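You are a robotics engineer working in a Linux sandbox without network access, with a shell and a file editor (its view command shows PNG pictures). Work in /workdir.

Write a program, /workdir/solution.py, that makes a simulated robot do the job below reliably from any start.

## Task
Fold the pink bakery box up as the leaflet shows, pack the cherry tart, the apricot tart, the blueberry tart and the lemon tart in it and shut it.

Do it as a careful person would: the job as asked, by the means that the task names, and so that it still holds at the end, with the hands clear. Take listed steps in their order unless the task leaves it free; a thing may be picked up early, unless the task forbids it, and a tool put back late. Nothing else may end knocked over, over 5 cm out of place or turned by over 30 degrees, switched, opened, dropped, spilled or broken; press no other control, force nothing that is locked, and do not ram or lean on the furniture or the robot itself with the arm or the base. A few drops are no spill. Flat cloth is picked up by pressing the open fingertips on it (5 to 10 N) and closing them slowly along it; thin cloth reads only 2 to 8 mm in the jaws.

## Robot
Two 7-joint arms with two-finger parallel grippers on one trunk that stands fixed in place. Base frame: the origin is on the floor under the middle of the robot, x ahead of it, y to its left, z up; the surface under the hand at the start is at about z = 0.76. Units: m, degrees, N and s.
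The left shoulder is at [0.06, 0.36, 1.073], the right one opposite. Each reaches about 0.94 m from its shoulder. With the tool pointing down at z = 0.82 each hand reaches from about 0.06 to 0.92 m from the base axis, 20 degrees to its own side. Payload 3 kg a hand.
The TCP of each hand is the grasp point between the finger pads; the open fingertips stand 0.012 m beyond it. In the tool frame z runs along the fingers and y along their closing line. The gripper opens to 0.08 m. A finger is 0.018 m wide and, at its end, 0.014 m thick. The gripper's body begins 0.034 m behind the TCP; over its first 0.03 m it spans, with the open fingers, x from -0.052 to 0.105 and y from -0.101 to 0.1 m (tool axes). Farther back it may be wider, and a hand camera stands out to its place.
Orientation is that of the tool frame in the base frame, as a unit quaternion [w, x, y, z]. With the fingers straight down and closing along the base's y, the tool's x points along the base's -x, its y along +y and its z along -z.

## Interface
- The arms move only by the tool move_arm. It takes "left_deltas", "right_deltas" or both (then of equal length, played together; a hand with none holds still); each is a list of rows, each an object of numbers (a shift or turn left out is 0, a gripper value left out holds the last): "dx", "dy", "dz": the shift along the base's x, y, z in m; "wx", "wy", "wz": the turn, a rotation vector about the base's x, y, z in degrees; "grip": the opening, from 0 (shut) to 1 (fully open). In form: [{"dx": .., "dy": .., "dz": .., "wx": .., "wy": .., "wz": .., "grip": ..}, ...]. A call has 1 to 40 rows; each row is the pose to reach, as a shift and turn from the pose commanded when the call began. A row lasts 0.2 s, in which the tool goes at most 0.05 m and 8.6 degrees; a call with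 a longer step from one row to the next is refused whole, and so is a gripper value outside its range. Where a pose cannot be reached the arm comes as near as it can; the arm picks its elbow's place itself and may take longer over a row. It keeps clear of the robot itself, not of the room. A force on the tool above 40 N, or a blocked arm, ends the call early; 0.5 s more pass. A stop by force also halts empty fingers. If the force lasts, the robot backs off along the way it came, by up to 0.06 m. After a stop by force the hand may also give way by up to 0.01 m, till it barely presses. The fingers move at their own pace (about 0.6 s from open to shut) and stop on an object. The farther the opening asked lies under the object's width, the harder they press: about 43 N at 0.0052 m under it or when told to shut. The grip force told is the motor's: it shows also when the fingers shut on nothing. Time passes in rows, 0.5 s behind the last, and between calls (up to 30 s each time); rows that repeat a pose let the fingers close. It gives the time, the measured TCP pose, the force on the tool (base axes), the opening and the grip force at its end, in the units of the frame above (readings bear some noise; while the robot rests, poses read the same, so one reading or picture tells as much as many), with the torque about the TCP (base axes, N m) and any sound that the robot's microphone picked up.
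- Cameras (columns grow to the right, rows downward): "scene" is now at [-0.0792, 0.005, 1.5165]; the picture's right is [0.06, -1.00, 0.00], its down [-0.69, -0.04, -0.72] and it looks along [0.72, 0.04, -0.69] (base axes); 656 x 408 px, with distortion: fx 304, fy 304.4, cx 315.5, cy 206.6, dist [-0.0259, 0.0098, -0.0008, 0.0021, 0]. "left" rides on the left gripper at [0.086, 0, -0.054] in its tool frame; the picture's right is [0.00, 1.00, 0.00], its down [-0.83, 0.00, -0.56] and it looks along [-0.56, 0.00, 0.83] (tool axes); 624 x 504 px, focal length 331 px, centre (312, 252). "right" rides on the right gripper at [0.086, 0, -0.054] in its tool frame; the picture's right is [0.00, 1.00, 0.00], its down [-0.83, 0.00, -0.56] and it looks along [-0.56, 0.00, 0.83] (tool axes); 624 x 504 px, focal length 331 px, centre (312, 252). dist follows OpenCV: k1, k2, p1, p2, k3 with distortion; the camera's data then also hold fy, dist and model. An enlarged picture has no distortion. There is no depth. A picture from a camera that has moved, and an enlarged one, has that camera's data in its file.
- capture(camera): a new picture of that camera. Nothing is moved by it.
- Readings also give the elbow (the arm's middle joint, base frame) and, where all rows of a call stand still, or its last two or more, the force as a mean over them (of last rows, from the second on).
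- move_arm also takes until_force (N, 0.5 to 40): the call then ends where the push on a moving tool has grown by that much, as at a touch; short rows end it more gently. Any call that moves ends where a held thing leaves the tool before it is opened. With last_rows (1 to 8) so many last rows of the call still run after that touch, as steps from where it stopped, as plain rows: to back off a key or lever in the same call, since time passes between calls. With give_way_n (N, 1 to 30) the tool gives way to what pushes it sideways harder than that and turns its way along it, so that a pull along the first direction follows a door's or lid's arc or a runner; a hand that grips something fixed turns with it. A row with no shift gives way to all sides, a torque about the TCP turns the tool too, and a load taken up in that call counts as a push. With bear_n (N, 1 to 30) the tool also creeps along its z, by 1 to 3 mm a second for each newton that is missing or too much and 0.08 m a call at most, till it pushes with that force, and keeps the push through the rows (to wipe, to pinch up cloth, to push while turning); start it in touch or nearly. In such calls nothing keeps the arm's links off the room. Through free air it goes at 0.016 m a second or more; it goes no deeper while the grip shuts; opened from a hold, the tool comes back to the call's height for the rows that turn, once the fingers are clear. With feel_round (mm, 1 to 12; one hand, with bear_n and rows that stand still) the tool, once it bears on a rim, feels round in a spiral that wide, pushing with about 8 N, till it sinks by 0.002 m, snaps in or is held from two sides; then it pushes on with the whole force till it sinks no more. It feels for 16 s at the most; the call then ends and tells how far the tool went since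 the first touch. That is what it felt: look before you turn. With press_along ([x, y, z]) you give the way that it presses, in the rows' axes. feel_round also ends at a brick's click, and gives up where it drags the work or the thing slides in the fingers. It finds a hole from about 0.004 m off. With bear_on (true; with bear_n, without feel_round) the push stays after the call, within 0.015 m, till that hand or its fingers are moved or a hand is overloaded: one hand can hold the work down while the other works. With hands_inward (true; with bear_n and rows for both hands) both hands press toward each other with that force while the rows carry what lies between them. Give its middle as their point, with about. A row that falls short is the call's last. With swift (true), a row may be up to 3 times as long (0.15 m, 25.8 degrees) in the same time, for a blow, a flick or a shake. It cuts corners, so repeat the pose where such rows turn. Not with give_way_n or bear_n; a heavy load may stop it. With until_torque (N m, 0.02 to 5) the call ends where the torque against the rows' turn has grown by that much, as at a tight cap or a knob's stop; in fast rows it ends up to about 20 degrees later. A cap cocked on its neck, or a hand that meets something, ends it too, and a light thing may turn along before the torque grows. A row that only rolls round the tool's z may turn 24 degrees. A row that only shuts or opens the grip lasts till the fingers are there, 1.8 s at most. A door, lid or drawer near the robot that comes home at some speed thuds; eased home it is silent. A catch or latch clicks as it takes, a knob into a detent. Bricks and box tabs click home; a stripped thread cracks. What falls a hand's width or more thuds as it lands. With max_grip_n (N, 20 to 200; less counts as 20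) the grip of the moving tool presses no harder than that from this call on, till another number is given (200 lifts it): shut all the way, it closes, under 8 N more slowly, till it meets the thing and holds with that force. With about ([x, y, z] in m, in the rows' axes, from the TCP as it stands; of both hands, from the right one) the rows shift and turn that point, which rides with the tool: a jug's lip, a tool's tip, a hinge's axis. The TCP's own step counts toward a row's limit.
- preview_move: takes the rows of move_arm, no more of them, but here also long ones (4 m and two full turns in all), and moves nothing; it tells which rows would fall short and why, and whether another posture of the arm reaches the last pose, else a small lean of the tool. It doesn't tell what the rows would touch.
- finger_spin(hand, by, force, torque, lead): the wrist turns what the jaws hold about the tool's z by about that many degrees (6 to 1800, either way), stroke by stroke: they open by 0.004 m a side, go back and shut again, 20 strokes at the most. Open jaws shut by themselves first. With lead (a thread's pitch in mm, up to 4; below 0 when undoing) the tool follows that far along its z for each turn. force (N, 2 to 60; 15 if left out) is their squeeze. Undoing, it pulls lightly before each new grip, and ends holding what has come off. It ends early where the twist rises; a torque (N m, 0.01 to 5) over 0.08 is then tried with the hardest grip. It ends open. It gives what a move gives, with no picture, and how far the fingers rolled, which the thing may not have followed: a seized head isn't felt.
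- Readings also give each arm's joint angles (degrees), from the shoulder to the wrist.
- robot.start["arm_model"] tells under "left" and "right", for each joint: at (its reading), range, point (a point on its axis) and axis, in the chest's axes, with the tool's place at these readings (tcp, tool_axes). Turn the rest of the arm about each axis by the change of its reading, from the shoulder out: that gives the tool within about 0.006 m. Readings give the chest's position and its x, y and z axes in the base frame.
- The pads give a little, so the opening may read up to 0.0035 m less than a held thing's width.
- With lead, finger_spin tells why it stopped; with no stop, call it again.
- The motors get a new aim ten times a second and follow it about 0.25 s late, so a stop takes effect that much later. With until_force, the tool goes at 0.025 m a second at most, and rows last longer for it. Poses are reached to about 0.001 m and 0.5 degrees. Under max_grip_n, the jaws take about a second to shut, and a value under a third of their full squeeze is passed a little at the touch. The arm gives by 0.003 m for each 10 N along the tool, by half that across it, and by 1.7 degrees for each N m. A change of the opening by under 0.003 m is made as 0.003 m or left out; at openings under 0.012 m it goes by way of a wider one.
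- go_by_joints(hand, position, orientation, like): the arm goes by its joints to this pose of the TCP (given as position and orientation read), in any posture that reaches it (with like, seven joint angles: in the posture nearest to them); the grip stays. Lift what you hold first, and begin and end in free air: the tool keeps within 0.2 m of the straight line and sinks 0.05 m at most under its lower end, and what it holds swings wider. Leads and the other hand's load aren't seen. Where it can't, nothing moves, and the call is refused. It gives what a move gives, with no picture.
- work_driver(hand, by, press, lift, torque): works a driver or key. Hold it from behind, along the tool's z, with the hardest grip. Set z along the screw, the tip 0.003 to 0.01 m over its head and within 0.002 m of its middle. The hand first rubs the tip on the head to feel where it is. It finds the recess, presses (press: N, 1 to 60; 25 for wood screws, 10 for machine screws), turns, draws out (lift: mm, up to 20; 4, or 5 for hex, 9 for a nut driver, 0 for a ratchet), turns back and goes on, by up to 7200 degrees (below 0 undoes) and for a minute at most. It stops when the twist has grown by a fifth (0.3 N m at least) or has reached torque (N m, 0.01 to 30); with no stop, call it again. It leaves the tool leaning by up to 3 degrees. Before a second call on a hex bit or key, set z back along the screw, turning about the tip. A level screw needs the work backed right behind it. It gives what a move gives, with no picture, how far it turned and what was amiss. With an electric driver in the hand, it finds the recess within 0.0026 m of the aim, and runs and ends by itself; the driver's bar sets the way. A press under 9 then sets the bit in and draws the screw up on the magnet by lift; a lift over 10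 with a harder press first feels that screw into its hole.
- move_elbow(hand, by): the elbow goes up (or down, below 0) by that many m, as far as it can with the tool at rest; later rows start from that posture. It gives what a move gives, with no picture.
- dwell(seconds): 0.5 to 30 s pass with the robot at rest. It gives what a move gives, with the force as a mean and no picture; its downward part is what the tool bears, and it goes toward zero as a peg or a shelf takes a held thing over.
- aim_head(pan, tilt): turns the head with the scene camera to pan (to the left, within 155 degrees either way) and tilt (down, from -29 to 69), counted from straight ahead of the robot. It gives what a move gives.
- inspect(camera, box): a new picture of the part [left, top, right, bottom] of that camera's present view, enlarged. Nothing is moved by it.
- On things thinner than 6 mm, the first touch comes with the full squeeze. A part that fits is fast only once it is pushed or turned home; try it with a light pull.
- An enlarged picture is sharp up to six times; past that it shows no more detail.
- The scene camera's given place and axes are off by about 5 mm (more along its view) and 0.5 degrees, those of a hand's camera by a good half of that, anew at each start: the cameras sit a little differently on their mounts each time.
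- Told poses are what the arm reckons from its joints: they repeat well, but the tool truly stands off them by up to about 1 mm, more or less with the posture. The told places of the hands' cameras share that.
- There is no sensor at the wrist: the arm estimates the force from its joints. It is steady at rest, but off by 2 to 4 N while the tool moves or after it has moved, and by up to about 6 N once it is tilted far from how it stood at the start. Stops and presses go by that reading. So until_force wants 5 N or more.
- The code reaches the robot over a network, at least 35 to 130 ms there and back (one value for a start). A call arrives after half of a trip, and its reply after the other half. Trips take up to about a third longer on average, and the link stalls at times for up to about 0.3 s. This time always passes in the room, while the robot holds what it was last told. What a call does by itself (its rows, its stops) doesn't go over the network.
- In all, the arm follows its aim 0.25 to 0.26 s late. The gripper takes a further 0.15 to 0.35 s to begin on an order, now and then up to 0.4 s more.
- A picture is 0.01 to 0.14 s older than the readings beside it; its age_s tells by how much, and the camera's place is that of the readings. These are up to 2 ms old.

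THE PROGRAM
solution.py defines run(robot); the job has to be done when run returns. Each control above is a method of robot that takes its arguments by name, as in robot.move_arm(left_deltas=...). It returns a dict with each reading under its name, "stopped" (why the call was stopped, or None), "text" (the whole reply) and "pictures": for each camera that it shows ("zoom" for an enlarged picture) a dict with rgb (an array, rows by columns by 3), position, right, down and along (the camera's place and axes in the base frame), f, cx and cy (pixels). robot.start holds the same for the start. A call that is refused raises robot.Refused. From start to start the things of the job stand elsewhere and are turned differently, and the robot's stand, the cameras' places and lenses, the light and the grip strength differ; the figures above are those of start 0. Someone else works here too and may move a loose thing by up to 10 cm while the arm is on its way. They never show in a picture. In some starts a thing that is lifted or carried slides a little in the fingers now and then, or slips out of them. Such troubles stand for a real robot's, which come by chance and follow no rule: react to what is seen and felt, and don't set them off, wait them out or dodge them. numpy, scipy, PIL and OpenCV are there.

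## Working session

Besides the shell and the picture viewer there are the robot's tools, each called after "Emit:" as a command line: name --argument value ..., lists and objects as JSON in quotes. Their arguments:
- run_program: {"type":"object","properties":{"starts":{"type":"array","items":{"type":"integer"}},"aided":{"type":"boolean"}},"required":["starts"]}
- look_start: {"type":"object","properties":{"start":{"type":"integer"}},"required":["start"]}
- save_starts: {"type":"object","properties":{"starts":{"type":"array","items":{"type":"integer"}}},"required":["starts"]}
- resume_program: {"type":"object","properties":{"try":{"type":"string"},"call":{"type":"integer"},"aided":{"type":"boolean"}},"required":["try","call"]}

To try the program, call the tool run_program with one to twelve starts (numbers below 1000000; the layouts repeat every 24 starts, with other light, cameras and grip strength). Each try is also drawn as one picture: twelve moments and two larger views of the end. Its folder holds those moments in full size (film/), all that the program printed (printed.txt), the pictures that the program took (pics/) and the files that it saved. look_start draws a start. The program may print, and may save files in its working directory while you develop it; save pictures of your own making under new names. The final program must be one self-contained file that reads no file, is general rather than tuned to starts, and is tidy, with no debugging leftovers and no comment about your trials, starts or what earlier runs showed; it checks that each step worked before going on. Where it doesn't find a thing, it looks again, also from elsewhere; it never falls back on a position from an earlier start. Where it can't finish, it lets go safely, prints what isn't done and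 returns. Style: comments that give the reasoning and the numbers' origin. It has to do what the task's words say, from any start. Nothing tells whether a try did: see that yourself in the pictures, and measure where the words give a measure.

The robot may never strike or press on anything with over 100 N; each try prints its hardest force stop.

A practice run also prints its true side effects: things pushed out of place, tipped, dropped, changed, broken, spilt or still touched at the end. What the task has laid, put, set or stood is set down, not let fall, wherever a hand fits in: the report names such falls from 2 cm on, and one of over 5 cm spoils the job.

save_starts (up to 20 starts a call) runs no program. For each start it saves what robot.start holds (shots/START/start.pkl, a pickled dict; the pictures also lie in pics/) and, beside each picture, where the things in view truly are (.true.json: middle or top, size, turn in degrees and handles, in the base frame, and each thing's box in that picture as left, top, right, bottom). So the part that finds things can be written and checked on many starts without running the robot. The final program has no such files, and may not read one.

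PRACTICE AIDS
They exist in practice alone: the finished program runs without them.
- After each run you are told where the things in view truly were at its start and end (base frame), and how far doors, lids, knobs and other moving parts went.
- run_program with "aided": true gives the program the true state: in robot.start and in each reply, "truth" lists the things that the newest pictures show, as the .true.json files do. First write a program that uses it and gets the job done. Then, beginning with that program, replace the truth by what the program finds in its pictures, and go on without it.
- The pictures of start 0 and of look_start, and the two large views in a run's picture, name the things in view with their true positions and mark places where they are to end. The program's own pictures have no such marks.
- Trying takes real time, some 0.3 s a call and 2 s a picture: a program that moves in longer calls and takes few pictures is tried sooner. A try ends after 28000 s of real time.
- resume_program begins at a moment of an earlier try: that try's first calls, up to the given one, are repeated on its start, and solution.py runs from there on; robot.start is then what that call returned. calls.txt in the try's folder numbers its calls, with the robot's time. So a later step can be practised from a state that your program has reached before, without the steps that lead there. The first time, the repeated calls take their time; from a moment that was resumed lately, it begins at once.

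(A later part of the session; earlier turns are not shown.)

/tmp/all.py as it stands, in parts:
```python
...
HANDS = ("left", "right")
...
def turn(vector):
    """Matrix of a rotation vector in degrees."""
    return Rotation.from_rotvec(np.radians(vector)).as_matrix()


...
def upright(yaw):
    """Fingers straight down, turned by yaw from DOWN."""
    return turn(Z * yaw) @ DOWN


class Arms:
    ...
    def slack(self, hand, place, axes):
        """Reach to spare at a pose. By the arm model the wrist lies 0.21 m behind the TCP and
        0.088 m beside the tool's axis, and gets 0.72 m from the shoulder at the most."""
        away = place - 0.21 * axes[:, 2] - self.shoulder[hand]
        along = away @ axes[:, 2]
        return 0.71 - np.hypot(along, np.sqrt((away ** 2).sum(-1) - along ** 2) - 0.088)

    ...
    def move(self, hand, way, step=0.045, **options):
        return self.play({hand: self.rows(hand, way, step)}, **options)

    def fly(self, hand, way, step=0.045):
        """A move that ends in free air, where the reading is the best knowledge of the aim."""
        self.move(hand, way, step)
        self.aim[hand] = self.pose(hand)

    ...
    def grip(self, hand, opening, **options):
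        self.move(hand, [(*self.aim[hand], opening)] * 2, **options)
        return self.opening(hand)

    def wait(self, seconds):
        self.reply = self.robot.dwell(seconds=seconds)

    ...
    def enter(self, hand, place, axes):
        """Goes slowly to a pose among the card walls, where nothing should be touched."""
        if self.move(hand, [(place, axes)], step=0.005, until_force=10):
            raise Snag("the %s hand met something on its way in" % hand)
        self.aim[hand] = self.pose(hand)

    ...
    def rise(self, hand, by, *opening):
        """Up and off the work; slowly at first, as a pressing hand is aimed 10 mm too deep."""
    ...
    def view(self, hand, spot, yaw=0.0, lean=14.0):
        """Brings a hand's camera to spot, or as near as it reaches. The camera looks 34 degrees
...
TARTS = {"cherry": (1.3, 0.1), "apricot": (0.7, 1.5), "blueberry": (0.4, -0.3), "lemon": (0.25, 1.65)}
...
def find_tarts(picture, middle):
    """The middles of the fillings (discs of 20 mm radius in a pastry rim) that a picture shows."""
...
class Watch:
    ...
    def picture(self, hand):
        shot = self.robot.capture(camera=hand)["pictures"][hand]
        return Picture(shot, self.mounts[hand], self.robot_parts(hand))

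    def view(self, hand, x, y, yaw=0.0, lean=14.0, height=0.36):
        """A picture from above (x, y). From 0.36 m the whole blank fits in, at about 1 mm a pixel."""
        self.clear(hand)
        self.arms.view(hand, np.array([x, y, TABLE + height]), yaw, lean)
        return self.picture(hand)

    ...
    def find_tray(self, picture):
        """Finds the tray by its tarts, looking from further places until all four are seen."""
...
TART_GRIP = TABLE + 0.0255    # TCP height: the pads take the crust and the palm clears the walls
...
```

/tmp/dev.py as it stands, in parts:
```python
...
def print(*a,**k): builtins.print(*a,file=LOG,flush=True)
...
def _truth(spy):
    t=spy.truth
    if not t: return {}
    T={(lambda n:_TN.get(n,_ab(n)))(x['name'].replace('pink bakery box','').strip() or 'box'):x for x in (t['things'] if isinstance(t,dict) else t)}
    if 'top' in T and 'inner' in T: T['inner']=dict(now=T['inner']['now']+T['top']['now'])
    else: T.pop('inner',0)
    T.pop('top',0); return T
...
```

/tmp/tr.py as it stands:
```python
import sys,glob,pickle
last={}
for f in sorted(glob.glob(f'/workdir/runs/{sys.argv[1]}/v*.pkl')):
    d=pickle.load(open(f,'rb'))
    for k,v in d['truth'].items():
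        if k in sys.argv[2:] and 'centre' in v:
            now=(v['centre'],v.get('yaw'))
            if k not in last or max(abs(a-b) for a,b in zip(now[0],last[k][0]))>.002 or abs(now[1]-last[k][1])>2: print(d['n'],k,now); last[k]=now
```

```bash
cd /workdir; head -3 runs/065_start20/trace.txt | cut -c1-300; grep -E "^(35[89]|36[0-9]|37[0-9]|38[0-9]) " runs/065_start20/trace.txt | cut -c1-200; echo; grep -E "^(38[0-9]|39[0-9]|40[0-9]) " runs/065_start9/trace.txt | cut -c1-200; python3 /tmp/tr.py 065_start20 ct at bt lt | tail -12;  python3 /tmp/tr.py 065_start9 bt | tail -12
```

```text
1 1.5 l fly<view<view<survey<_a 2 [0.67, 0.2197, 1.0462] [0.6, 1.0, -0.2] 0.0 28.4 q7 12
3 3.5 l fly<view<view<find_tray<survey<_a 5 [0.7507, 0.4001, 1.047] [0.7, 0.5, 0.7] 0.0 28.5 q7 -3
5 5.4 r fly<view<view<survey<_a 2 [0.6702, -0.2795, 1.0459] [0.0, 1.0, -0.1] 0.0 28.6 q7 7
359 791.0 l fly<pick<pack<_a 14 [0.735, 0.2727, 0.871] [0.1, 1.4, 0.3] 0.0601 0.1 q7 -87
361 792.3 l fly<pick<pack<_a 2 [0.7364, 0.2739, 0.8097] [-0.2, 0.6, 1.0] 0.0601 0.1 q7 -87
362 794.0 l enter<pick<pack<_a 5 [0.7356, 0.2732, 0.7858] [-1.6, -0.2, 0.5] 0.0601 0.1 q7 -87
363 795.5 l grip<pick<pack<_a 2 [0.7357, 0.2733, 0.7859] [-1.2, 0.5, 0.3] 0.0387 13.4 q7 -87
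365 802.1 l bring<pack<_a 18 [0.7618, -0.0314, 0.8445] [-1.5, 0.2, -0.2] 0.045 0.1 q7 -61
366 804.4 l grip<holds_tart<bring<pack<_a 2 [0.7618, -0.0314, 0.8445] [-1.3, 0.2, -0.1] 0.0421 0.1 q7 -61
368 807.0 l grip<holds_tart<pack<_a 2 [0.7618, -0.0313, 0.8445] [-1.5, 0.4, 0.0] 0.0421 0.1 q7 -61
370 809.9 l release<let_go<withdraw<_a 2 [0.7618, -0.0314, 0.8445] [-1.4, 0.3, -0.1] 0.0421 0.1 q7 -61
371 812.1 l rise<clear<let_go<withdraw<_a 8 [0.7608, -0.032, 0.992] [-1.3, 0.6, -0.7] 0.0421 0.0 q7 -60
372 815.7 l fly<travel<park<withdraw<_a 14 [0.5001, 0.4522, 1.02] [-0.9, 0.4, 0.0] 0.0 27.8 q7 -71
373 818.4 r fly<view<view<look<_l<_a 10 [0.7158, -0.076, 1.0472] [-0.8, 0.4, 0.6] 0.0 28.7 q7 25
375 821.6 r fly<travel<park<spot<pack 11 [0.5003, -0.449, 1.0195] [-0.6, 0.0, 1.4] 0.0 29.3 q7 -71
376 824.2 l fly<view<view<spot<pack 10 [0.7663, 0.2726, 1.0074] [-0.6, 2.7, -0.9] 0.0 27.7 q7 8
378 828.1 l fly<pick<pack<_a 14 [0.7378, 0.272, 0.8706] [-0.8, 1.4, -0.5] 0.0603 0.0 q7 -83
380 829.5 l fly<pick<pack<_a 2 [0.7374, 0.2739, 0.8099] [-0.1, 0.8, -0.6] 0.0603 0.1 q7 -83
381 831.2 l enter<pick<pack<_a 5 [0.7383, 0.2735, 0.7862] [-0.4, 0.8, 0.3] 0.0603 0.2 q7 -84
382 832.5 l grip<pick<pack<_a 2 [0.7386, 0.2737, 0.7861] [-0.4, 0.7, 2.9] 0.0445 2.3 q7 -84
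384 838.3 l bring<pack<_a 18 [0.7616, -0.0312, 0.8437] [-0.8, 0.6, -0.5] 0.0445 1.5 q7 -59
386 840.1 l set_down<pack<_a 5 [0.7621, -0.0312, 0.7954] [-0.4, 1.1, 0.5] 0.0445 2.3 q7 -60
387 841.6 l set_down<pack<_a 4 [0.762, -0.0312, 0.7848] [-0.1, 1.2, 2.5] 0.0445 1.4 q7 -60
388 843.0 l grip<set_down<pack<_a 2 [0.7619, -0.0312, 0.7847] [-0.6, 1.3, 1.8] 0.0554 0.0 q7 -60
389 845.0 l rise<set_down<pack<_a 6 [0.7619, -0.0319, 0.8746] [-0.2, 1.0, -0.4] 0.0554 0.2 q7 -59

381 827.2 l fly<pick<pack<_a 10 [0.8403, 0.1004, 0.8721] [-0.5, 1.0, 0.9] 0.0598 0.1 q7 -33
383 828.5 l fly<pick<pack<_a 2 [0.8409, 0.1003, 0.8103] [-1.9, -0.2, 0.7] 0.0598 0.0 q7 -34
384 830.1 l enter<pick<pack<_a 5 [0.8402, 0.101, 0.7844] [-0.1, 1.2, 0.5] 0.0598 0.1 q7 -35
385 831.6 l grip<pick<pack<_a 2 [0.8403, 0.1012, 0.7847] [-0.7, 1.3, 0.6] 0.0448 0.1 q7 -35
387 834.6 l grip<pick<pack<_a 2 [0.8403, 0.1012, 0.7847] [-0.6, 1.2, 0.5] 0.0528 0.0 q7 -35
388 836.0 l grip<pick<pack<_a 2 [0.8403, 0.1012, 0.7847] [-0.5, 1.2, 0.6] 0.0438 0.2 q7 -35
390 839.0 l grip<pick<pack<_a 2 [0.8403, 0.1012, 0.7846] [-0.6, 1.3, 0.6] 0.0528 0.0 q7 -35
391 840.3 l grip<pick<pack<_a 2 [0.8403, 0.1012, 0.7846] [-0.6, 1.1, 0.6] 0.0428 0.1 q7 -35
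393 843.1 l grip<pick<pack<_a 2 [0.8403, 0.1012, 0.7847] [-0.7, 1.4, 0.6] 0.0528 0.0 q7 -35
394 844.1 l release<let_go<withdraw<_a 2 [0.8403, 0.1012, 0.7847] [-0.6, 1.3, 0.7] 0.0528 0.0 q7 -35
395 846.9 l rise<clear<let_go<withdraw<_a 10 [0.8402, 0.1013, 0.9986] [-1.6, 1.9, 1.1] 0.0528 0.0 q7 -33
396 849.9 l fly<travel<park<withdraw<_a 12 [0.5, 0.4032, 1.0203] [-1.4, -1.3, 0.7] 0.0 30.5 q7 -67
397 852.6 r fly<view<view<look<_l<_a 10 [0.7265, -0.1086, 1.0476] [0.8, -1.1, 0.6] 0.0 31.7 q7 21
399 856.4 r fly<travel<park<spot<pack 11 [0.4995, -0.4945, 1.0193] [-1.2, -0.9, -1.3] 0.0 31.0 q7 -76
400 859.0 l fly<view<view<spot<pack 10 [0.7476, 0.1406, 1.0074] [-2.2, 0.9, 2.4] 0.0 30.6 q7 20
402 862.6 l fly<pick<pack<_a 13 [0.8115, 0.1217, 0.8692] [-1.4, 1.9, 2.1] 0.06 0.0 q7 -67
404 864.0 l fly<pick<pack<_a 2 [0.8132, 0.1249, 0.8113] [-1.5, 0.3, 2.2] 0.06 0.0 q7 -68
405 865.8 l enter<pick<pack<_a 6 [0.8131, 0.1254, 0.7848] [-0.6, 0.2, 1.6] 0.06 0.0 q7 -68
406 867.2 l grip<pick<pack<_a 2 [0.8127, 0.1253, 0.7853] [0.2, 1.1, 1.0] 0.0456 1.8 q7 -68
408 872.5 l bring<pack<_a 15 [0.6633, -0.078, 0.845] [-0.2, 1.8, 1.8] 0.0452 1.8 q7 -46
385 ct ([0.762, -0.033, 0.832], -18.0)
392 ct ([0.764, -0.033, 0.773], -18.0)
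402 at ([0.694, 0.03, 0.833], 2.0)
409 at ([0.694, 0.03, 0.773], 2.0)
419 bt ([0.693, -0.033, 0.834], 25.0)
426 bt ([0.693, -0.033, 0.773], 25.0)
436 lt ([0.762, 0.031, 0.834], 48.0)
443 lt ([0.761, 0.031, 0.773], 48.0)
491 ct ([0.765, -0.03, 0.773], -18.0)
491 at ([0.694, 0.033, 0.773], 2.0)
491 bt ([0.693, -0.031, 0.773], 25.0)
491 lt ([0.762, 0.033, 0.773], 48.0)
2 bt ([0.837, 0.098, 0.774], 121.0)
354 bt ([0.841, 0.099, 0.774], 122.0)
398 bt ([0.812, 0.122, 0.774], 127.0)
409 bt ([0.662, -0.083, 0.833], 126.0)
416 bt ([0.663, -0.083, 0.773], 127.0)
468 bt ([0.663, -0.08, 0.773], 127.0)
```

```bash
cd /workdir; sed -n '363,366p' runs/065_start20/calls.txt | cut -c1-400; for r in runs/065_start*; do echo $r; grep -E "grip<pick" $r/trace.txt | awk '{print $1,$3,$(NF-3),$(NF-2)}' | tr '\n' ';'; echo; done; cat ex/dev.py
```

```text
363 795.5 s move_arm
364 797.1 s dwell
365 802.1 s move_arm
366 804.4 s move_arm
runs/065_start12
347 l 0.0456 3.2;364 l 0.0398 12.0;381 l 0.0458 3.0;398 l 0.0456 2.6;
runs/065_start17
354 l 0.0454 2.8;371 l 0.0456 2.2;388 l 0.0454 2.6;405 l 0.0454 1.7;
runs/065_start20
363 l 0.0387 13.4;382 l 0.0445 2.3;399 l 0.0439 4.5;416 l 0.0455 2.6;433 l 0.0455 2.3;
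runs/065_start21
343 l 0.0455 2.0;360 l 0.0455 2.5;377 l 0.0452 1.7;379 l 0.0531 0.1;380 l 0.0447 2.3;397 l 0.0455 1.8;
runs/065_start3
352 l 0.0456 2.1;369 l 0.0454 2.1;386 l 0.0456 2.4;403 l 0.0456 2.4;
runs/065_start5
346 l 0.0454 2.8;363 l 0.0439 3.9;380 l 0.0432 4.1;397 l 0.0443 4.5;
runs/065_start7
351 l 0.0454 2.2;368 l 0.0459 1.7;385 l 0.0459 2.6;402 l 0.0459 2.3;
runs/065_start9
351 l 0.0448 0.0;368 l 0.0432 31.4;385 l 0.0448 0.1;387 l 0.0528 0.0;388 l 0.0438 0.2;390 l 0.0528 0.0;391 l 0.0428 0.1;393 l 0.0528 0.0;406 l 0.0456 1.8;423 l 0.0448 1.1;
import builtins, pickle, sys
LOG=open('log.txt','w')
def print(*a,**k): builtins.print(*a,file=LOG,flush=True)
def _ab(k): return ''.join(w[0] for w in k.split()) if ' ' in k else k
def _nm(k): return k if isinstance(k,str) else {'side':'%ss','wing':'%slw','ear':'%s%se'}[k[0]]%(('lr'[k[1]>0],)+(('fb'[k[2]>0],) if len(k)>2 else ()))
_TN={'front wall':'front','wall top':'top','inner wall':'inner','back wall':'back','lid flap':'flap','front flap':'flap'}
class Spy:
    def __init__(s,r): s.r=r; s.start=r.start; s.Refused=r.Refused; s.n=N0; s.truth=None; s.t=0; s.job=None; s.tl=open('trace.txt','w')
    def __getattr__(s,name):
        def f(**k):
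            s.n+=1; r=getattr(s.r,name)(**k); s.t=r.get('t',s.t)
            if name=='capture': s.truth=r.get('truth')
            if name=='move_arm':
                fr=sys._getframe(1); st=[]
                while fr and len(st)<9: st.append(fr.f_code.co_name); fr=fr.f_back
                st='<'.join(x for x in st if x not in('play','move','attempt','run','_run','<lambda>','<module>','w'))[:60]
                h='left' if 'left_deltas' in k else 'right'
                builtins.print(s.n,round(s.t,1),h[0],st,len(k[h+'_deltas']),np.round(r[h+'_position'],4).tolist(),r[h+'_force'],r[h+'_opening'],r[h+'_grasp_force'],'q7',round(r[h+'_joint angles'][6]),file=s.tl,flush=True)
                ex=[l[:130] for l in r['text'].split('\n') if not l.startswith(('t:','left_','right_','chest','head','left joints','right joints','truth','stops so far')) and 'as much as was asked' not in l and l.strip()]
                ex=[l for l in ex if not l.startswith(('bore','pressed'))]
                if ex: print('  >>',s.n,h[0],st,ex)
            return r
        return f
def _truth(spy):
    t=spy.truth
    if not t: return {}
    T={(lambda n:_TN.get(n,_ab(n)))(x['name'].replace('pink bakery box','').strip() or 'box'):x for x in (t['things'] if isinstance(t,dict) else t)}
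    if 'top' in T and 'inner' in T: T['inner']=dict(now=T['inner']['now']+T['top']['now'])
    else: T.pop('inner',0)
    T.pop('top',0); return T
_pic=Watch.picture; PICS=[]
def _picture(self,hand):
    p=_pic(self,hand); d=dict(n=self.robot.n,hand=hand,shot=dict(rgb=p.rgb,position=p.place,right=p.axes[0],down=p.axes[1],along=p.axes[2],f=p.f,cx=p.centre[0],cy=p.centre[1]),mount=p.mount.copy(),parts=self.robot_parts(hand),box=dict(self.box),truth=_truth(self.robot))
    pickle.dump(d,open('v%04d.pkl'%self.robot.n,'wb')); return p
Watch.picture=_picture
_match=Watch.match
def _m(self,picture,box,unsure=()):
    r=_match(self,picture,box,unsure); self.support=r[1]; return r
Watch.match=_m
_look=Watch.look
def _l(self,*unsure,**k):
    try: _look(self,*unsure,**k)
    finally:
        T=_truth(self.robot); b=self.box; e=''
        if 'box' in T: e='err %.1f %.1f %.1f tilt %s'%((b['x']-T['box']['centre'][0])*1e3,(b['y']-T['box']['centre'][1])*1e3,wrap(b['yaw']-T['box']['yaw']),T['box']['tilt'])
        print(' look',self.robot.n,'(%.3f %.3f %.1f) s%.2f'%(b['x'],b['y'],b['yaw'],self.support),e,' '.join(('*' if n in unsure else '')+'%s=%.0f'%(_nm(n),b[n])+('/%.0f'%T[_nm(n)]['now'] if _nm(n) in T and 'now' in T[_nm(n)] else '') for n in PANELS if n in unsure or (n=='inner' and 'front' in unsure) or (n=='lid' and 'back' in unsure) or (_nm(n) in T and abs(T[_nm(n)].get('now',0)-b[n])>3)))
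Watch.look=_l
_te=Fold.touch_edge
def _t(self,*a,**k):
    r=_te(self,*a,**k); print('  edge %.1f'%(r*1e3),self.robot.n); return r
Fold.touch_edge=_t
_att=Job.attempt
def _a(self,what,do,done,panels):
    global SKIP
    if SKIP and what!=SKIP: return
    SKIP=None
    st=dict(what=what,n=self.robot.n,box={k:float(v) for k,v in self.box.items()},mounts={h:m.tolist() for h,m in self.mounts.items()},edge=self.edge and float(self.edge),tarts={k:v.tolist() for k,v in self.tarts.items()},tray=self.tray and [x.tolist() for x in self.tray])
    builtins.print(st,file=open('states.txt','a')); print('==',what,'call',self.robot.n,'t',round(self.robot.t))
    if what==STOP: raise GiveUp('dev stop')
    _att(self,what,do,done,panels)
Job.attempt=_a
_run=run
def run(robot):
    if STATE:
        s=robot.start if 'left_position' in robot.start else robot.dwell(seconds=0.5)
        spy=Spy(robot); spy.n+=s is not robot.start; spy.start={**s,'arm_model':ARM}
        init=Job.__init__
        def _i(self,r):
            init(self,r); self.box=Box(STATE['box']); self.edge=STATE['edge']; self.tarts={k:np.array(v) for k,v in STATE['tarts'].items()}; self.tray=tuple(map(np.array,STATE['tray']))
            for h in HANDS: self.mounts[h][:]=STATE['mounts'][h]
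        Job.__init__=_i
    else: spy=Spy(robot)
    try: _run(spy)
    except Exception:
        import traceback; print(traceback.format_exc())
    print('END t',spy.t,'calls',spy.n)
```

```bash
cd /workdir; sed -n '66,90p' runs/065_start20/log.txt | cut -c1-420; grep -E "^(44[3-9]|45[0-9]|46[0-2]) " runs/065_start20/trace.txt | cut -c1-160; grep -h ">>" runs/06[1-5]_start*/log.txt | grep -v "left the tool" | sed -E 's/[0-9.]+/N/g' | cut -c1-230 | sort | uniq -c | sort -rn | head -20
```

```text
== shut the lid call 443 t 932
  >> 444 r fly<travel<pinch<carry<station<shut ['right hand out of reach, approached as far as the arm can: row 10 (row 10: the arm would meet the other arm; short by 0.032 m and ']
  >> 445 r enter<pinch<carry<station<shut<_a ['right hand out of reach, approached as far as the arm can: row 2 (row 2: the arm would meet the other arm; short by 0.007 m and 0.']
Trying to shut the lid: row 1 steps farther than a row can; nothing moved.
 look 453 (0.726 -0.001 -178.9) s0.91 err 2.2 -0.8 0.1 tilt 0 *back=37/41 lid=10/5
 look 459 (0.726 -0.000 -178.9) s0.89 err 1.7 -0.1 0.1 tilt 0 *back=37/41 lid=9/5
 look 465 (0.726 0.000 -178.8) s0.81 err 1.9 0.4 0.2 tilt 0 
 look 491 (0.731 0.003 -179.1) s0.84 err 6.9 1.2 -0.1 tilt 0 *back=86/88 lid=94/93 lbe=85/90 rbe=85/90
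END t 1008.8 calls 492
444 936.4 r fly<travel<pinch<carry<station<shut 16 [0.6598, -0.0751, 0.9942] [-0.7, 0.0, -0.5] 0.0504 0.1 q7 12
445 937.4 r enter<pinch<carry<station<shut<_a 40 [0.6606, -0.074, 0.9923] [-1.5, -0.2, 0.7] 0.0504 0.1 q7 12
447 940.4 l fly<travel<park<withdraw<_a 11 [0.4999, 0.4522, 1.0201] [0.3, 0.9, 0.0] 0.0 29.2 q7 -70
448 942.3 r fly<view<view<look<_l<_a 4 [0.7134, -0.0785, 1.0464] [-0.8, 1.2, 0.0] 0.0 29.0 q7 25
450 944.8 r fly<view<view<look<_l<_a 1 [0.7089, -0.1078, 1.0469] [0.7, -0.3, -0.3] 0.0 28.7 q7 22
452 946.8 r fly<view<view<look<_l<_a 2 [0.7422, -0.1604, 1.047] [-0.2, 0.8, 0.5] 0.0 28.7 q7 18
454 948.7 r fly<view<view<look<_l<shut 2 [0.721, -0.0953, 1.0465] [1.9, 0.2, -0.8] 0.0 28.8 q7 23
456 950.7 r fly<view<view<look<_l<shut 1 [0.7075, -0.1314, 1.0467] [0.9, 0.4, -0.1] 0.0 28.6 q7 20
458 952.7 r fly<view<view<look<_l<shut 2 [0.7466, -0.1785, 1.0477] [1.1, 1.5, 0.3] 0.0 28.6 q7 16
460 956.5 l fly<travel<touch_down<shut<_a 13 [0.7247, 0.0757, 0.8891] [-2.5, 0.4, 0.2] 0.0476 0.1 q7 -114
461 959.4 l enter<touch_down<shut<_a 11 [0.7246, 0.0766, 0.835] [-2.6, 0.2, -0.3] 0.0476 0.0 q7 -118
462 961.5 l shift<feel<touch_down<shut<_a 10 [0.7248, 0.0768, 0.8289] [-1.4, 1.3, 0.5] 0.0476 0.4 q7 -119
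      9   >> N r tuck_front<fold_front<_a ['stopped in row N (right hand): the force on the tool passed its limit at N N (the readings are from after the stop); the commande']
      8   >> N r latch_front<fold_front<_a ['heard: click, click']
      1   >> N r press<latch_front<fold_front<_a ['heard: click, click']
      1   >> N r mv<press<latch_front<go ['stopped in row N (right hand): the force on the tool passed its limit at N N (the readings are from after the stop); the commande']
      1   >> N r mv<press<latch_front<go ['heard: click, click']
      1   >> N r mv<latch_front<go<_run_code ['heard: click, click']
      1   >> N r fly<travel<pinch<carry<station<shut ['right hand out of reach, approached as far as the arm can: row N (row N: the arm would meet the other arm; short by N m and ']
      1   >> N r enter<pinch<carry<station<shut<_a ['right hand out of reach, approached as far as the arm can: row N (row N: the arm would meet the other arm; short by N m and N']
```

```bash
cd /workdir; cat xp.py; cat sub.py; cat bld.sh; ls ex | tail -30; cat ex/$(ls -t ex | grep '^x' | head -1)
```

```text
"""xp.py run-dir stage 'box changes dict' file : experiment build; file defines go(j,a,peek)"""
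import sys,pickle,subprocess
run,stage,ch,fn=sys.argv[1:5]
state=[s for s in map(eval,open(f'runs/{run}/states.txt')) if stage in s['what']][0]; state['box'].update(eval(ch))
arm={h:{'point':pickle.load(open('shots/0/start.pkl','rb'))['arm_model'][h]['point']} for h in('left','right')}
open('/tmp/dev.py','w').write(f"STOP=None; STATE={state!r}; SKIP=None; N0=0; ARM={arm!r}\n"+open('ex/dev.py').read()+open(fn).read()+'''
def _run(spy):
    j=Job(spy); a=j.arms
    def peek(label='',hand='right',names=('front wall','wall top','inner wall')):
        r=a.reply; t=spy.capture(camera=hand)['truth']; t=t['things'] if isinstance(t,dict) else t
        T={x['name'].replace('pink bakery box','').strip():x for x in t}
        print(label,'uvz',((a.pose(hand)[0]-j.box.at(0,0))@j.box.axes*1e3).round(1),'F',r[hand+'_force'],'op',r[hand+'_opening'],r[hand+'_grasp_force'],'clk',a.clicks,[T[n]['now'] if n in T else None for n in names],(T['']['centre'],T['']['tilt']) if '' in T else '')
    go(j,a,peek)
''')
subprocess.run(['./bld.sh','/tmp/dev.py'])
def sub(f,*pairs):
    f='/workdir/'+f; s=open(f).read()
    for a,b in zip(pairs[::2],pairs[1::2]):
        assert s.count(a)==1,(f,a,s.count(a))
        s=s.replace(a,b)
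    open(f,'w').write(s)
def between(f,a,b,new):
    f='/workdir/'+f; s=open(f).read(); i=s.index(a); j=s.index(b,i+1) if b else len(s); open(f,'w').write(s[:i]+new+s[j:])
#!/bin/sh
cd /workdir; for f in src/p*.py; do cat $f; printf '\n\n'; done > /tmp/all.py
python3 - "$@" <<'P'
import sys
s=open('/tmp/all.py').read().rstrip()+'\n'
for f in sys.argv[1:]: s+='\n\n'+open(f).read()
open('/workdir/solution.py','w').write(s)
P
e21.py
e22.py
e23.py
e24.py
e25.py
e26.py
e27.py
e28.py
e29.py
e3.py
e30.py
e31.py
e32.py
e33.py
e34.py
e35.py
e36.py
e37.py
e38.py
e4.py
e5.py
e6.py
e7.py
e8.py
e9.py
g1.py
x1.py
x2.py
x3.py
x4.py
def go(j,a,peek):
    m=a.move
    def mv(*x,**k):
        r=m(*x,**k); peek(sys._getframe(1).f_code.co_name[:9]); return r
    j.tuck_front(); a.release('right',FULL); j.box.update(front=50.,inner=100.); j.let_go('right'); j.look('front')
    a.move=mv
    j.regain_front(); j.tuck_front(); j.latch_front(); a.release('right',FULL); a.move=m; j.box.update(front=89.,inner=180.)
    j.let_go('right'); j.look('front')
```

```bash
cd /workdir; cat > ex/x5.py <<'E'
def go(j,a,peek):
    for h in HANDS: j.mounts[h][:]=0
    j.find_tray(j.view('left',.6,.22))
    for k,name in enumerate(TARTS):
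        place=j.tarts[name]*[1,1,0]+Z*TART_GRIP
        others=np.array([j.tarts[o] for o in j.tarts if o!=name])-place
        def room(yaw):
            b=np.maximum(abs(abs(others@upright(yaw))[:,:2]-[0,.038])-[.009,.008],0); return min(np.linalg.norm(b,axis=1).min()-.025,.008)-1e-5*abs(yaw+60)
        yaw=max(range(-90,11,10),key=room); axes=upright(yaw)@turn(Y*-[0,10,20,5][k])
        if a.slack('left',place,axes)<0: axes=upright(yaw)@turn(Y*-20)
        if a.slack('left',place,axes)<0: print('far',name); continue
        for hgt in (.085,.025):
            a.fly('left',[(j.tarts[name]*[1,1,0]+Z*(TART_GRIP+hgt),axes,.06)])
            seen=find_tarts(j.picture('left'),place); T=_truth(j.robot).get(name[0]+'t')
            print(name,hgt,name in seen and T and ((seen[name]-T['centre'])@upright(yaw)*1e3).round(1)[:2])
            if hgt>.05: j.tarts[name]=seen[name]
        place=j.tarts[name]*[1,1,0]+Z*TART_GRIP
        a.enter('left',place,axes)
        def rep(l): r=a.reply; print('   ',l,r['left_opening'],r['left_grasp_force'],round(r['t'],1))
        for v in 'BC':
            if v=='B':
                for w in (.052,.0485,.045): a.grip('left',w); rep(v)
            else:
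                a.move('left',[(*a.aim['left'],w) for w in (.056,.052,.0485,.045,.045)]); rep(v)
            a.wait(1.); rep(v+' settled')
            a.grip('left',.06)
        a.rise('left',.09)
E
python3 xp.py 065_start20 "lift the sides" "{}" ex/x5.py
```

```text
(no output)
```

Emit:
run_program --starts '[20,9,5,14]' --aided true

```text
start 20: the program ran to its end; ended at 78 s after 60 calls; force stops 0; side effects: none; picture: runs/066_start20/film.png
truly, at the start (base frame, m): pink bakery box middle [0.748, -0.23, 0.761], turned 16.0 degrees; cherry tart middle [0.734, 0.272, 0.774], turned -21.0 degrees; pink bakery box inside top [0.748, -0.229, 0.763], turned 16.0 degrees; apricot tart middle [0.816, 0.24, 0.774], turned 2.0 degrees; blueberry tart middle [0.707, 0.205, 0.774], turned 25.0 degrees; lemon tart middle [0.789, 0.173, 0.774], turned 48.0 degrees; tin tart tray middle [0.761, 0.222, 0.766], turned -21.0 degrees; pink bakery box left side middle [0.636, -0.262, 0.761], turned to -0.0 degrees (shut 90.0, open 0.0); measure button middle [0.707, 0.447, 0.789], slid to -0.0 (shut 0.0, open 0.003); pink bakery box lid flap middle [0.67, 0.05, 0.761], turned to 0.0 degrees (shut 90.0, open 0.0); pink bakery box left front ear middle [0.663, -0.361, 0.761], turned to -0.0 degrees (shut 90.0, open 0.0); pink bakery box left back ear middle [0.608, -0.164, 0.761], turned to 0.0 degrees (shut 90.0, open 0.0); laser measure middle [0.725, 0.45, 0.773], turned 8.0 degrees; pink bakery box front wall middle [0.776, -0.329, 0.761], turned to -0.0 degrees (shut 90.0, open 0.0); pink bakery box back wall middle [0.721, -0.132, 0.761], turned to -0.0 degrees (shut 90.0, open 0.0); pink bakery box wall top middle [0.784, -0.357, 0.761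], turned to -0.0 degrees (shut 90.0, open 0.0)
truly, at the end (base frame, m): pink bakery box middle [0.748, -0.23, 0.761], turned 16.0 degrees; cherry tart middle [0.736, 0.273, 0.774], turned -21.0 degrees; pink bakery box inside top [0.748, -0.229, 0.763], turned 16.0 degrees; apricot tart middle [0.818, 0.241, 0.774], turned 1.0 degrees; blueberry tart middle [0.71, 0.206, 0.774], turned 26.0 degrees; lemon tart middle [0.791, 0.173, 0.774], turned 48.0 degrees; tin tart tray middle [0.762, 0.222, 0.766], turned -21.0 degrees; pink bakery box lid flap middle [0.67, 0.05, 0.761], turned to 0.0 degrees (shut 90.0, open 0.0); pink bakery box right lid wing middle [0.796, -0.007, 0.761], turned to 0.0 degrees (shut 90.0, open 0.0); pink bakery box lid middle [0.695, -0.039, 0.761], turned to -0.0 degrees (shut 90.0, open 0.0); pink bakery box right back ear middle [0.834, -0.101, 0.761], turned to 0.0 degrees (shut 90.0, open 0.0); laser measure middle [0.725, 0.45, 0.773], turned 8.0 degrees; glass water bottle middle [1.035, 0.365, 0.912], turned 20.0 degrees; pink bakery box left lid wing middle [0.591, -0.064, 0.761], turned to 0.0 degrees (shut 90.0, open 0.0); pink bakery box back wall middle [0.721, -0.132, 0.761], turned to -0.0 degrees (shut 90.0, open 0.0); pink bakery box left side middle [0.636, -0.262, 0.761], turned to -0.0 degrees (shut 90.0, open 0.0)
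truly, parts that move: pink bakery box left side turns from 90 (shut) to 0 (open) degrees: -0 at the start, -0 to -0 on the way, -0 at the end; measure button slides from 0 (shut) to 3 (open) mm: -0 at the start, -0 to -0 on the way, -0 at the end; pink bakery box lid flap turns from 90 (shut) to 0 (open) degrees: 0 at the start, 0 to 0 on the way, 0 at the end; pink bakery box left front ear turns from 90 (shut) to 0 (open) degrees: -0 at the start, -0 to -0 on the way, -0 at the end; pink bakery box left back ear turns from 90 (shut) to 0 (open) degrees: 0 at the start, 0 to 0 on the way, 0 at the end; pink bakery box front wall turns from 90 (shut) to 0 (open) degrees: -0 at the start, -0 to -0 on the way, -0 at the end; pink bakery box back wall turns from 90 (shut) to 0 (open) degrees: -0 at the start, -0 to -0 on the way, -0 at the end; pink bakery box wall top turns from 90 (shut) to 0 (open) degrees: -0 at the start, -0 to -0 on the way, -0 at the end

start 9: the program ran to its end; ended at 89 s after 60 calls; force stops 0; side effects: none; picture: runs/066_start9/film.png
truly, at the start (base frame, m): pink bakery box middle [0.726, -0.352, 0.761], turned 4.0 degrees; cherry tart middle [0.767, 0.116, 0.774], turned 75.0 degrees; pink bakery box inside top [0.726, -0.351, 0.763], turned 4.0 degrees; apricot tart middle [0.789, 0.201, 0.774], turned 98.0 degrees; blueberry tart middle [0.837, 0.098, 0.774], turned 121.0 degrees; lemon tart middle [0.859, 0.183, 0.774], turned 144.0 degrees; measure button middle [0.707, 0.347, 0.789], slid to -0.0 (shut 0.0, open 0.003); laser measure middle [0.725, 0.35, 0.773], turned 8.0 degrees; pink bakery box left back ear middle [0.602, -0.258, 0.761], turned to 0.0 degrees (shut 90.0, open 0.0); pink bakery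 box left side middle [0.609, -0.36, 0.761], turned to -0.0 degrees (shut 90.0, open 0.0); pink bakery box left lid wing middle [0.607, -0.157, 0.761], turned to 0.0 degrees (shut 90.0, open 0.0); pink bakery box back wall middle [0.719, -0.25, 0.761], turned to -0.0 degrees (shut 90.0, open 0.0); tin tart tray middle [0.813, 0.149, 0.766], turned 75.0 degrees; pink bakery box lid middle [0.713, -0.153, 0.761], turned to 0.0 degrees (shut 90.0, open 0.0); pink bakery box left front ear middle [0.615, -0.462, 0.761], turned to -0.0 degrees (shut 90.0, open 0.0); pink bakery box lid flap middle [0.707, -0.061, 0.761], turned to 0.0 degrees (shut 90.0, open 0.0)
truly, at the end (base frame, m): pink bakery box middle [0.726, -0.352, 0.761], turned 4.0 degrees; cherry tart middle [0.768, 0.116, 0.774], turned 75.0 degrees; pink bakery box inside top [0.726, -0.351, 0.763], turned 4.0 degrees; apricot tart middle [0.788, 0.2, 0.774], turned 95.0 degrees; blueberry tart middle [0.837, 0.098, 0.774], turned 121.0 degrees; lemon tart middle [0.858, 0.183, 0.774], turned 145.0 degrees; tin tart tray middle [0.813, 0.15, 0.766], turned 76.0 degrees; glass water bottle middle [1.035, 0.265, 0.912], turned 20.0 degrees; laser measure middle [0.725, 0.35, 0.773], turned 8.0 degrees; measure button middle [0.707, 0.347, 0.789], slid to -0.0 (shut 0.0, open 0.003); wire bail middle [1.035, 0.265, 1.059], turned to 0.0 degrees (shut 0.0, open 115.0); bottle stopper middle [1.035, 0.265, 1.065], turned 20.0 degrees; pink bakery box left back ear middle [0.602, -0.258, 0.761], turned to 0.0 degrees (shut 90.0, open 0.0); pink bakery box lid flap middle [0.707, -0.061, 0.761], turned to 0.0 degrees (shut 90.0, open 0.0); pink bakery box left side middle [0.609, -0.36, 0.761], turned to -0.0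 degrees (shut 90.0, open 0.0); pink bakery box left lid wing middle [0.607, -0.157, 0.761], turned to 0.0 degrees (shut 90.0, open 0.0)
truly, parts that move: measure button slides from 0 (shut) to 3 (open) mm: -0 at the start, -0 to -0 on the way, -0 at the end; pink bakery box left back ear turns from 90 (shut) to 0 (open) degrees: 0 at the start, 0 to 0 on the way, 0 at the end; pink bakery box left side turns from 90 (shut) to 0 (open) degrees: -0 at the start, -0 to -0 on the way, -0 at the end; pink bakery box left lid wing turns from 90 (shut) to 0 (open) degrees: 0 at the start, 0 to 0 on the way, 0 at the end; pink bakery box back wall turns from 90 (shut) to 0 (open) degrees: -0 at the start, -0 to -0 on the way, -0 at the end; pink bakery box lid turns from 90 (shut) to 0 (open) degrees: 0 at the start, 0 to 0 on the way, 0 at the end; pink bakery box left front ear turns from 90 (shut) to 0 (open) degrees: -0 at the start, -0 to -0 on the way, -0 at the end; pink bakery box lid flap turns from 90 (shut) to 0 (open) degrees: 0 at the start, 0 to 0 on the way, 0 at the end

start 5: the program ran to its end; ended at 76 s after 58 calls; force stops 0; side effects: none; picture: runs/066_start5/film.png
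truly, at the start (base frame, m): pink bakery box middle [0.709, -0.225, 0.761], turned 16.0 degrees; cherry tart middle [0.661, 0.34, 0.774], turned -16.0 degrees; pink bakery box inside top [0.709, -0.223, 0.763], turned 16.0 degrees; apricot tart middle [0.746, 0.316, 0.774], turned 7.0 degrees; blueberry tart middle [0.641, 0.271, 0.774], turned 30.0 degrees; lemon tart middle [0.726, 0.247, 0.774], turned 53.0 degrees; pink bakery box left back ear middle [0.569, -0.159, 0.761], turned to 0.0 degrees (shut 90.0, open 0.0); pink bakery box back wall middle [0.681, -0.126, 0.761], turned to -0.0 degrees (shut 90.0, open 0.0); measure button middle [0.657, 0.447, 0.789], slid to -0.0 (shut 0.0, open 0.003); tin tart tray middle [0.694, 0.294, 0.766], turned -16.0 degrees; pink bakery box left side middle [0.597, -0.257, 0.761], turned to 0.0 degrees (shut 90.0, open 0.0); pink bakery box left lid wing middle [0.552, -0.059, 0.761], turned to 0.0 degrees (shut 90.0, open 0.0); pink bakery box lid middle [0.655, -0.033, 0.761], turned to 0.0 degrees (shut 90.0, open 0.0); laser measure middle [0.675, 0.45, 0.773], turned 8.0 degrees; pink bakery box right back ear middle [0.794, -0.095, 0.761], turned to 0.0 degrees (shut 90.0, open 0.0); pink bakery box left front ear middle [0.625, -0.355, 0.761], turned to -0.0 degrees (shut 90.0, open 0.0)
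truly, at the end (base frame, m): pink bakery box middle [0.709, -0.225, 0.761], turned 16.0 degrees; cherry tart middle [0.663, 0.341, 0.774], turned -15.0 degrees; pink bakery box inside top [0.709, -0.223, 0.763], turned 16.0 degrees; apricot tart middle [0.748, 0.317, 0.774], turned 8.0 degrees; blueberry tart middle [0.643, 0.272, 0.774], turned 30.0 degrees; lemon tart middle [0.727, 0.247, 0.774], turned 53.0 degrees; tin tart tray middle [0.691, 0.292, 0.766], turned -16.0 degrees; measure button middle [0.657, 0.447, 0.789], slid to -0.0 (shut 0.0, open 0.003); laser measure middle [0.675, 0.45, 0.773], turned 8.0 degrees; pink bakery box lid flap middle [0.629, 0.056, 0.761], turned to 0.0 degrees (shut 90.0, open 0.0); pink bakery box right lid wing middle [0.756, -0.001, 0.761], turned to 0.0 degrees (shut 90.0, open 0.0); glass water bottle middle [0.985, 0.365, 0.912], turned 20.0 degrees; pink bakery box lid middle [0.655, -0.033, 0.761], turned to 0.0 degrees (shut 90.0, open 0.0); pink bakery box left back ear middle [0.569, -0.159, 0.761], turned to 0.0 degrees (shut 90.0, open 0.0); pink bakery box back wall middle [0.681, -0.126, 0.761], turned to -0.0 degrees (shut 90.0, open 0.0); pink bakery box left side middle [0.597, -0.257, 0.761], turned to 0.0 degrees (shut 90.0, open 0.0)
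truly, parts that move: pink bakery box left back ear turns from 90 (shut) to 0 (open) degrees: 0 at the start, 0 to 0 on the way, 0 at the end; pink bakery box back wall turns from 90 (shut) to 0 (open) degrees: -0 at the start, -0 to -0 on the way, -0 at the end; measure button slides from 0 (shut) to 3 (open) mm: -0 at the start, -0 to -0 on the way, -0 at the end; pink bakery box left side turns from 90 (shut) to 0 (open) degrees: 0 at the start, 0 to 0 on the way, 0 at the end; pink bakery box left lid wing turns from 90 (shut) to 0 (open) degrees: 0 at the start, 0 to 0 on the way, 0 at the end; pink bakery box lid turns from 90 (shut) to 0 (open) degrees: 0 at the start, 0 to 0 on the way, 0 at the end; pink bakery box right back ear turns from 90 (shut) to 0 (open) degrees: 0 at the start, 0 to 0 on the way, 0 at the end; pink bakery box left front ear turns from 90 (shut) to 0 (open) degrees: -0 at the start, -0 to -0 on the way, -0 at the end

start 14: the program ran to its end; ended at 74 s after 58 calls; force stops 0; side effects: none; picture: runs/066_start14/film.png
truly, at the start (base frame, m): pink bakery box middle [0.733, -0.29, 0.761], turned -3.0 degrees; cherry tart middle [0.706, 0.123, 0.774], turned 110.0 degrees; pink bakery box inside top [0.733, -0.288, 0.763], turned -3.0 degrees; apricot tart middle [0.676, 0.206, 0.774], turned 133.0 degrees; blueberry tart middle [0.774, 0.147, 0.774], turned 156.0 degrees; lemon tart middle [0.744, 0.23, 0.774], turned 179.0 degrees; pink bakery box left side middle [0.616, -0.284, 0.761], turned to 0.0 degrees (shut 90.0, open 0.0); pink bakery box left front ear middle [0.611, -0.386, 0.761], turned to -0.0 degrees (shut 90.0, open 0.0); pink bakery box left back ear middle [0.621, -0.183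, 0.761], turned to 0.0 degrees (shut 90.0, open 0.0); measure button middle [0.657, 0.397, 0.789], slid to -0.0 (shut 0.0, open 0.003); pink bakery box front wall middle [0.728, -0.392, 0.761], turned to -0.0 degrees (shut 90.0, open 0.0); tin tart tray middle [0.725, 0.176, 0.766], turned 110.0 degrees; pink bakery box wall top middle [0.726, -0.421, 0.761], turned to -0.0 degrees (shut 90.0, open 0.0); laser measure middle [0.675, 0.4, 0.773], turned 8.0 degrees; pink bakery box back wall middle [0.738, -0.188, 0.761], turned to -0.0 degrees (shut 90.0, open 0.0); pink bakery box inner wall middle [0.725, -0.45, 0.761], turned to -0.0 degrees (shut 90.0, open 0.0)
truly, at the end (base frame, m): pink bakery box middle [0.733, -0.29, 0.761], turned -3.0 degrees; cherry tart middle [0.704, 0.12, 0.774], turned 111.0 degrees; pink bakery box inside top [0.733, -0.288, 0.763], turned -3.0 degrees; apricot tart middle [0.676, 0.204, 0.774], turned 133.0 degrees; blueberry tart middle [0.773, 0.145, 0.774], turned 158.0 degrees; lemon tart middle [0.743, 0.227, 0.774], turned 179.0 degrees; tin tart tray middle [0.728, 0.178, 0.766], turned 110.0 degrees; laser measure middle [0.675, 0.4, 0.773], turned 8.0 degrees; pink bakery box lid flap middle [0.748, 0.001, 0.761], turned to 0.0 degrees (shut 90.0, open 0.0); glass water bottle middle [0.985, 0.315, 0.912], turned 20.0 degrees; pink bakery box left side middle [0.616, -0.284, 0.761], turned to 0.0 degrees (shut 90.0, open 0.0); pink bakery box left front ear middle [0.611, -0.386, 0.761], turned to -0.0 degrees (shut 90.0, open 0.0); bottle stopper middle [0.985, 0.315, 1.065], turned 20.0 degrees; pink bakery box left back ear middle [0.621, -0.183, 0.761], turned to 0.0 degrees (shut 90.0, open 0.0); pink bakery box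 lid middle [0.743, -0.091, 0.761], turned to 0.0 degrees (shut 90.0, open 0.0); pink bakery box left lid wing middle [0.637, -0.082, 0.761], turned to 0.0 degrees (shut 90.0, open 0.0)
truly, parts that move: pink bakery box left side turns from 90 (shut) to 0 (open) degrees: 0 at the start, 0 to 0 on the way, 0 at the end; pink bakery box left front ear turns from 90 (shut) to 0 (open) degrees: -0 at the start, -0 to -0 on the way, -0 at the end; pink bakery box left back ear turns from 90 (shut) to 0 (open) degrees: 0 at the start, 0 to 0 on the way, 0 at the end; measure button slides from 0 (shut) to 3 (open) mm: -0 at the start, -0 to -0 on the way, -0 at the end; pink bakery box front wall turns from 90 (shut) to 0 (open) degrees: -0 at the start, -0 to -0 on the way, -0 at the end; pink bakery box wall top turns from 90 (shut) to 0 (open) degrees: -0 at the start, -0 to -0 on the way, -0 at the end; pink bakery box back wall turns from 90 (shut) to 0 (open) degrees: -0 at the start, -0 to -0 on the way, -0 at the end; pink bakery box inner wall turns from 90 (shut) to 0 (open) degrees: -0 at the start, -0 to -0 on the way, -0 at the end
```

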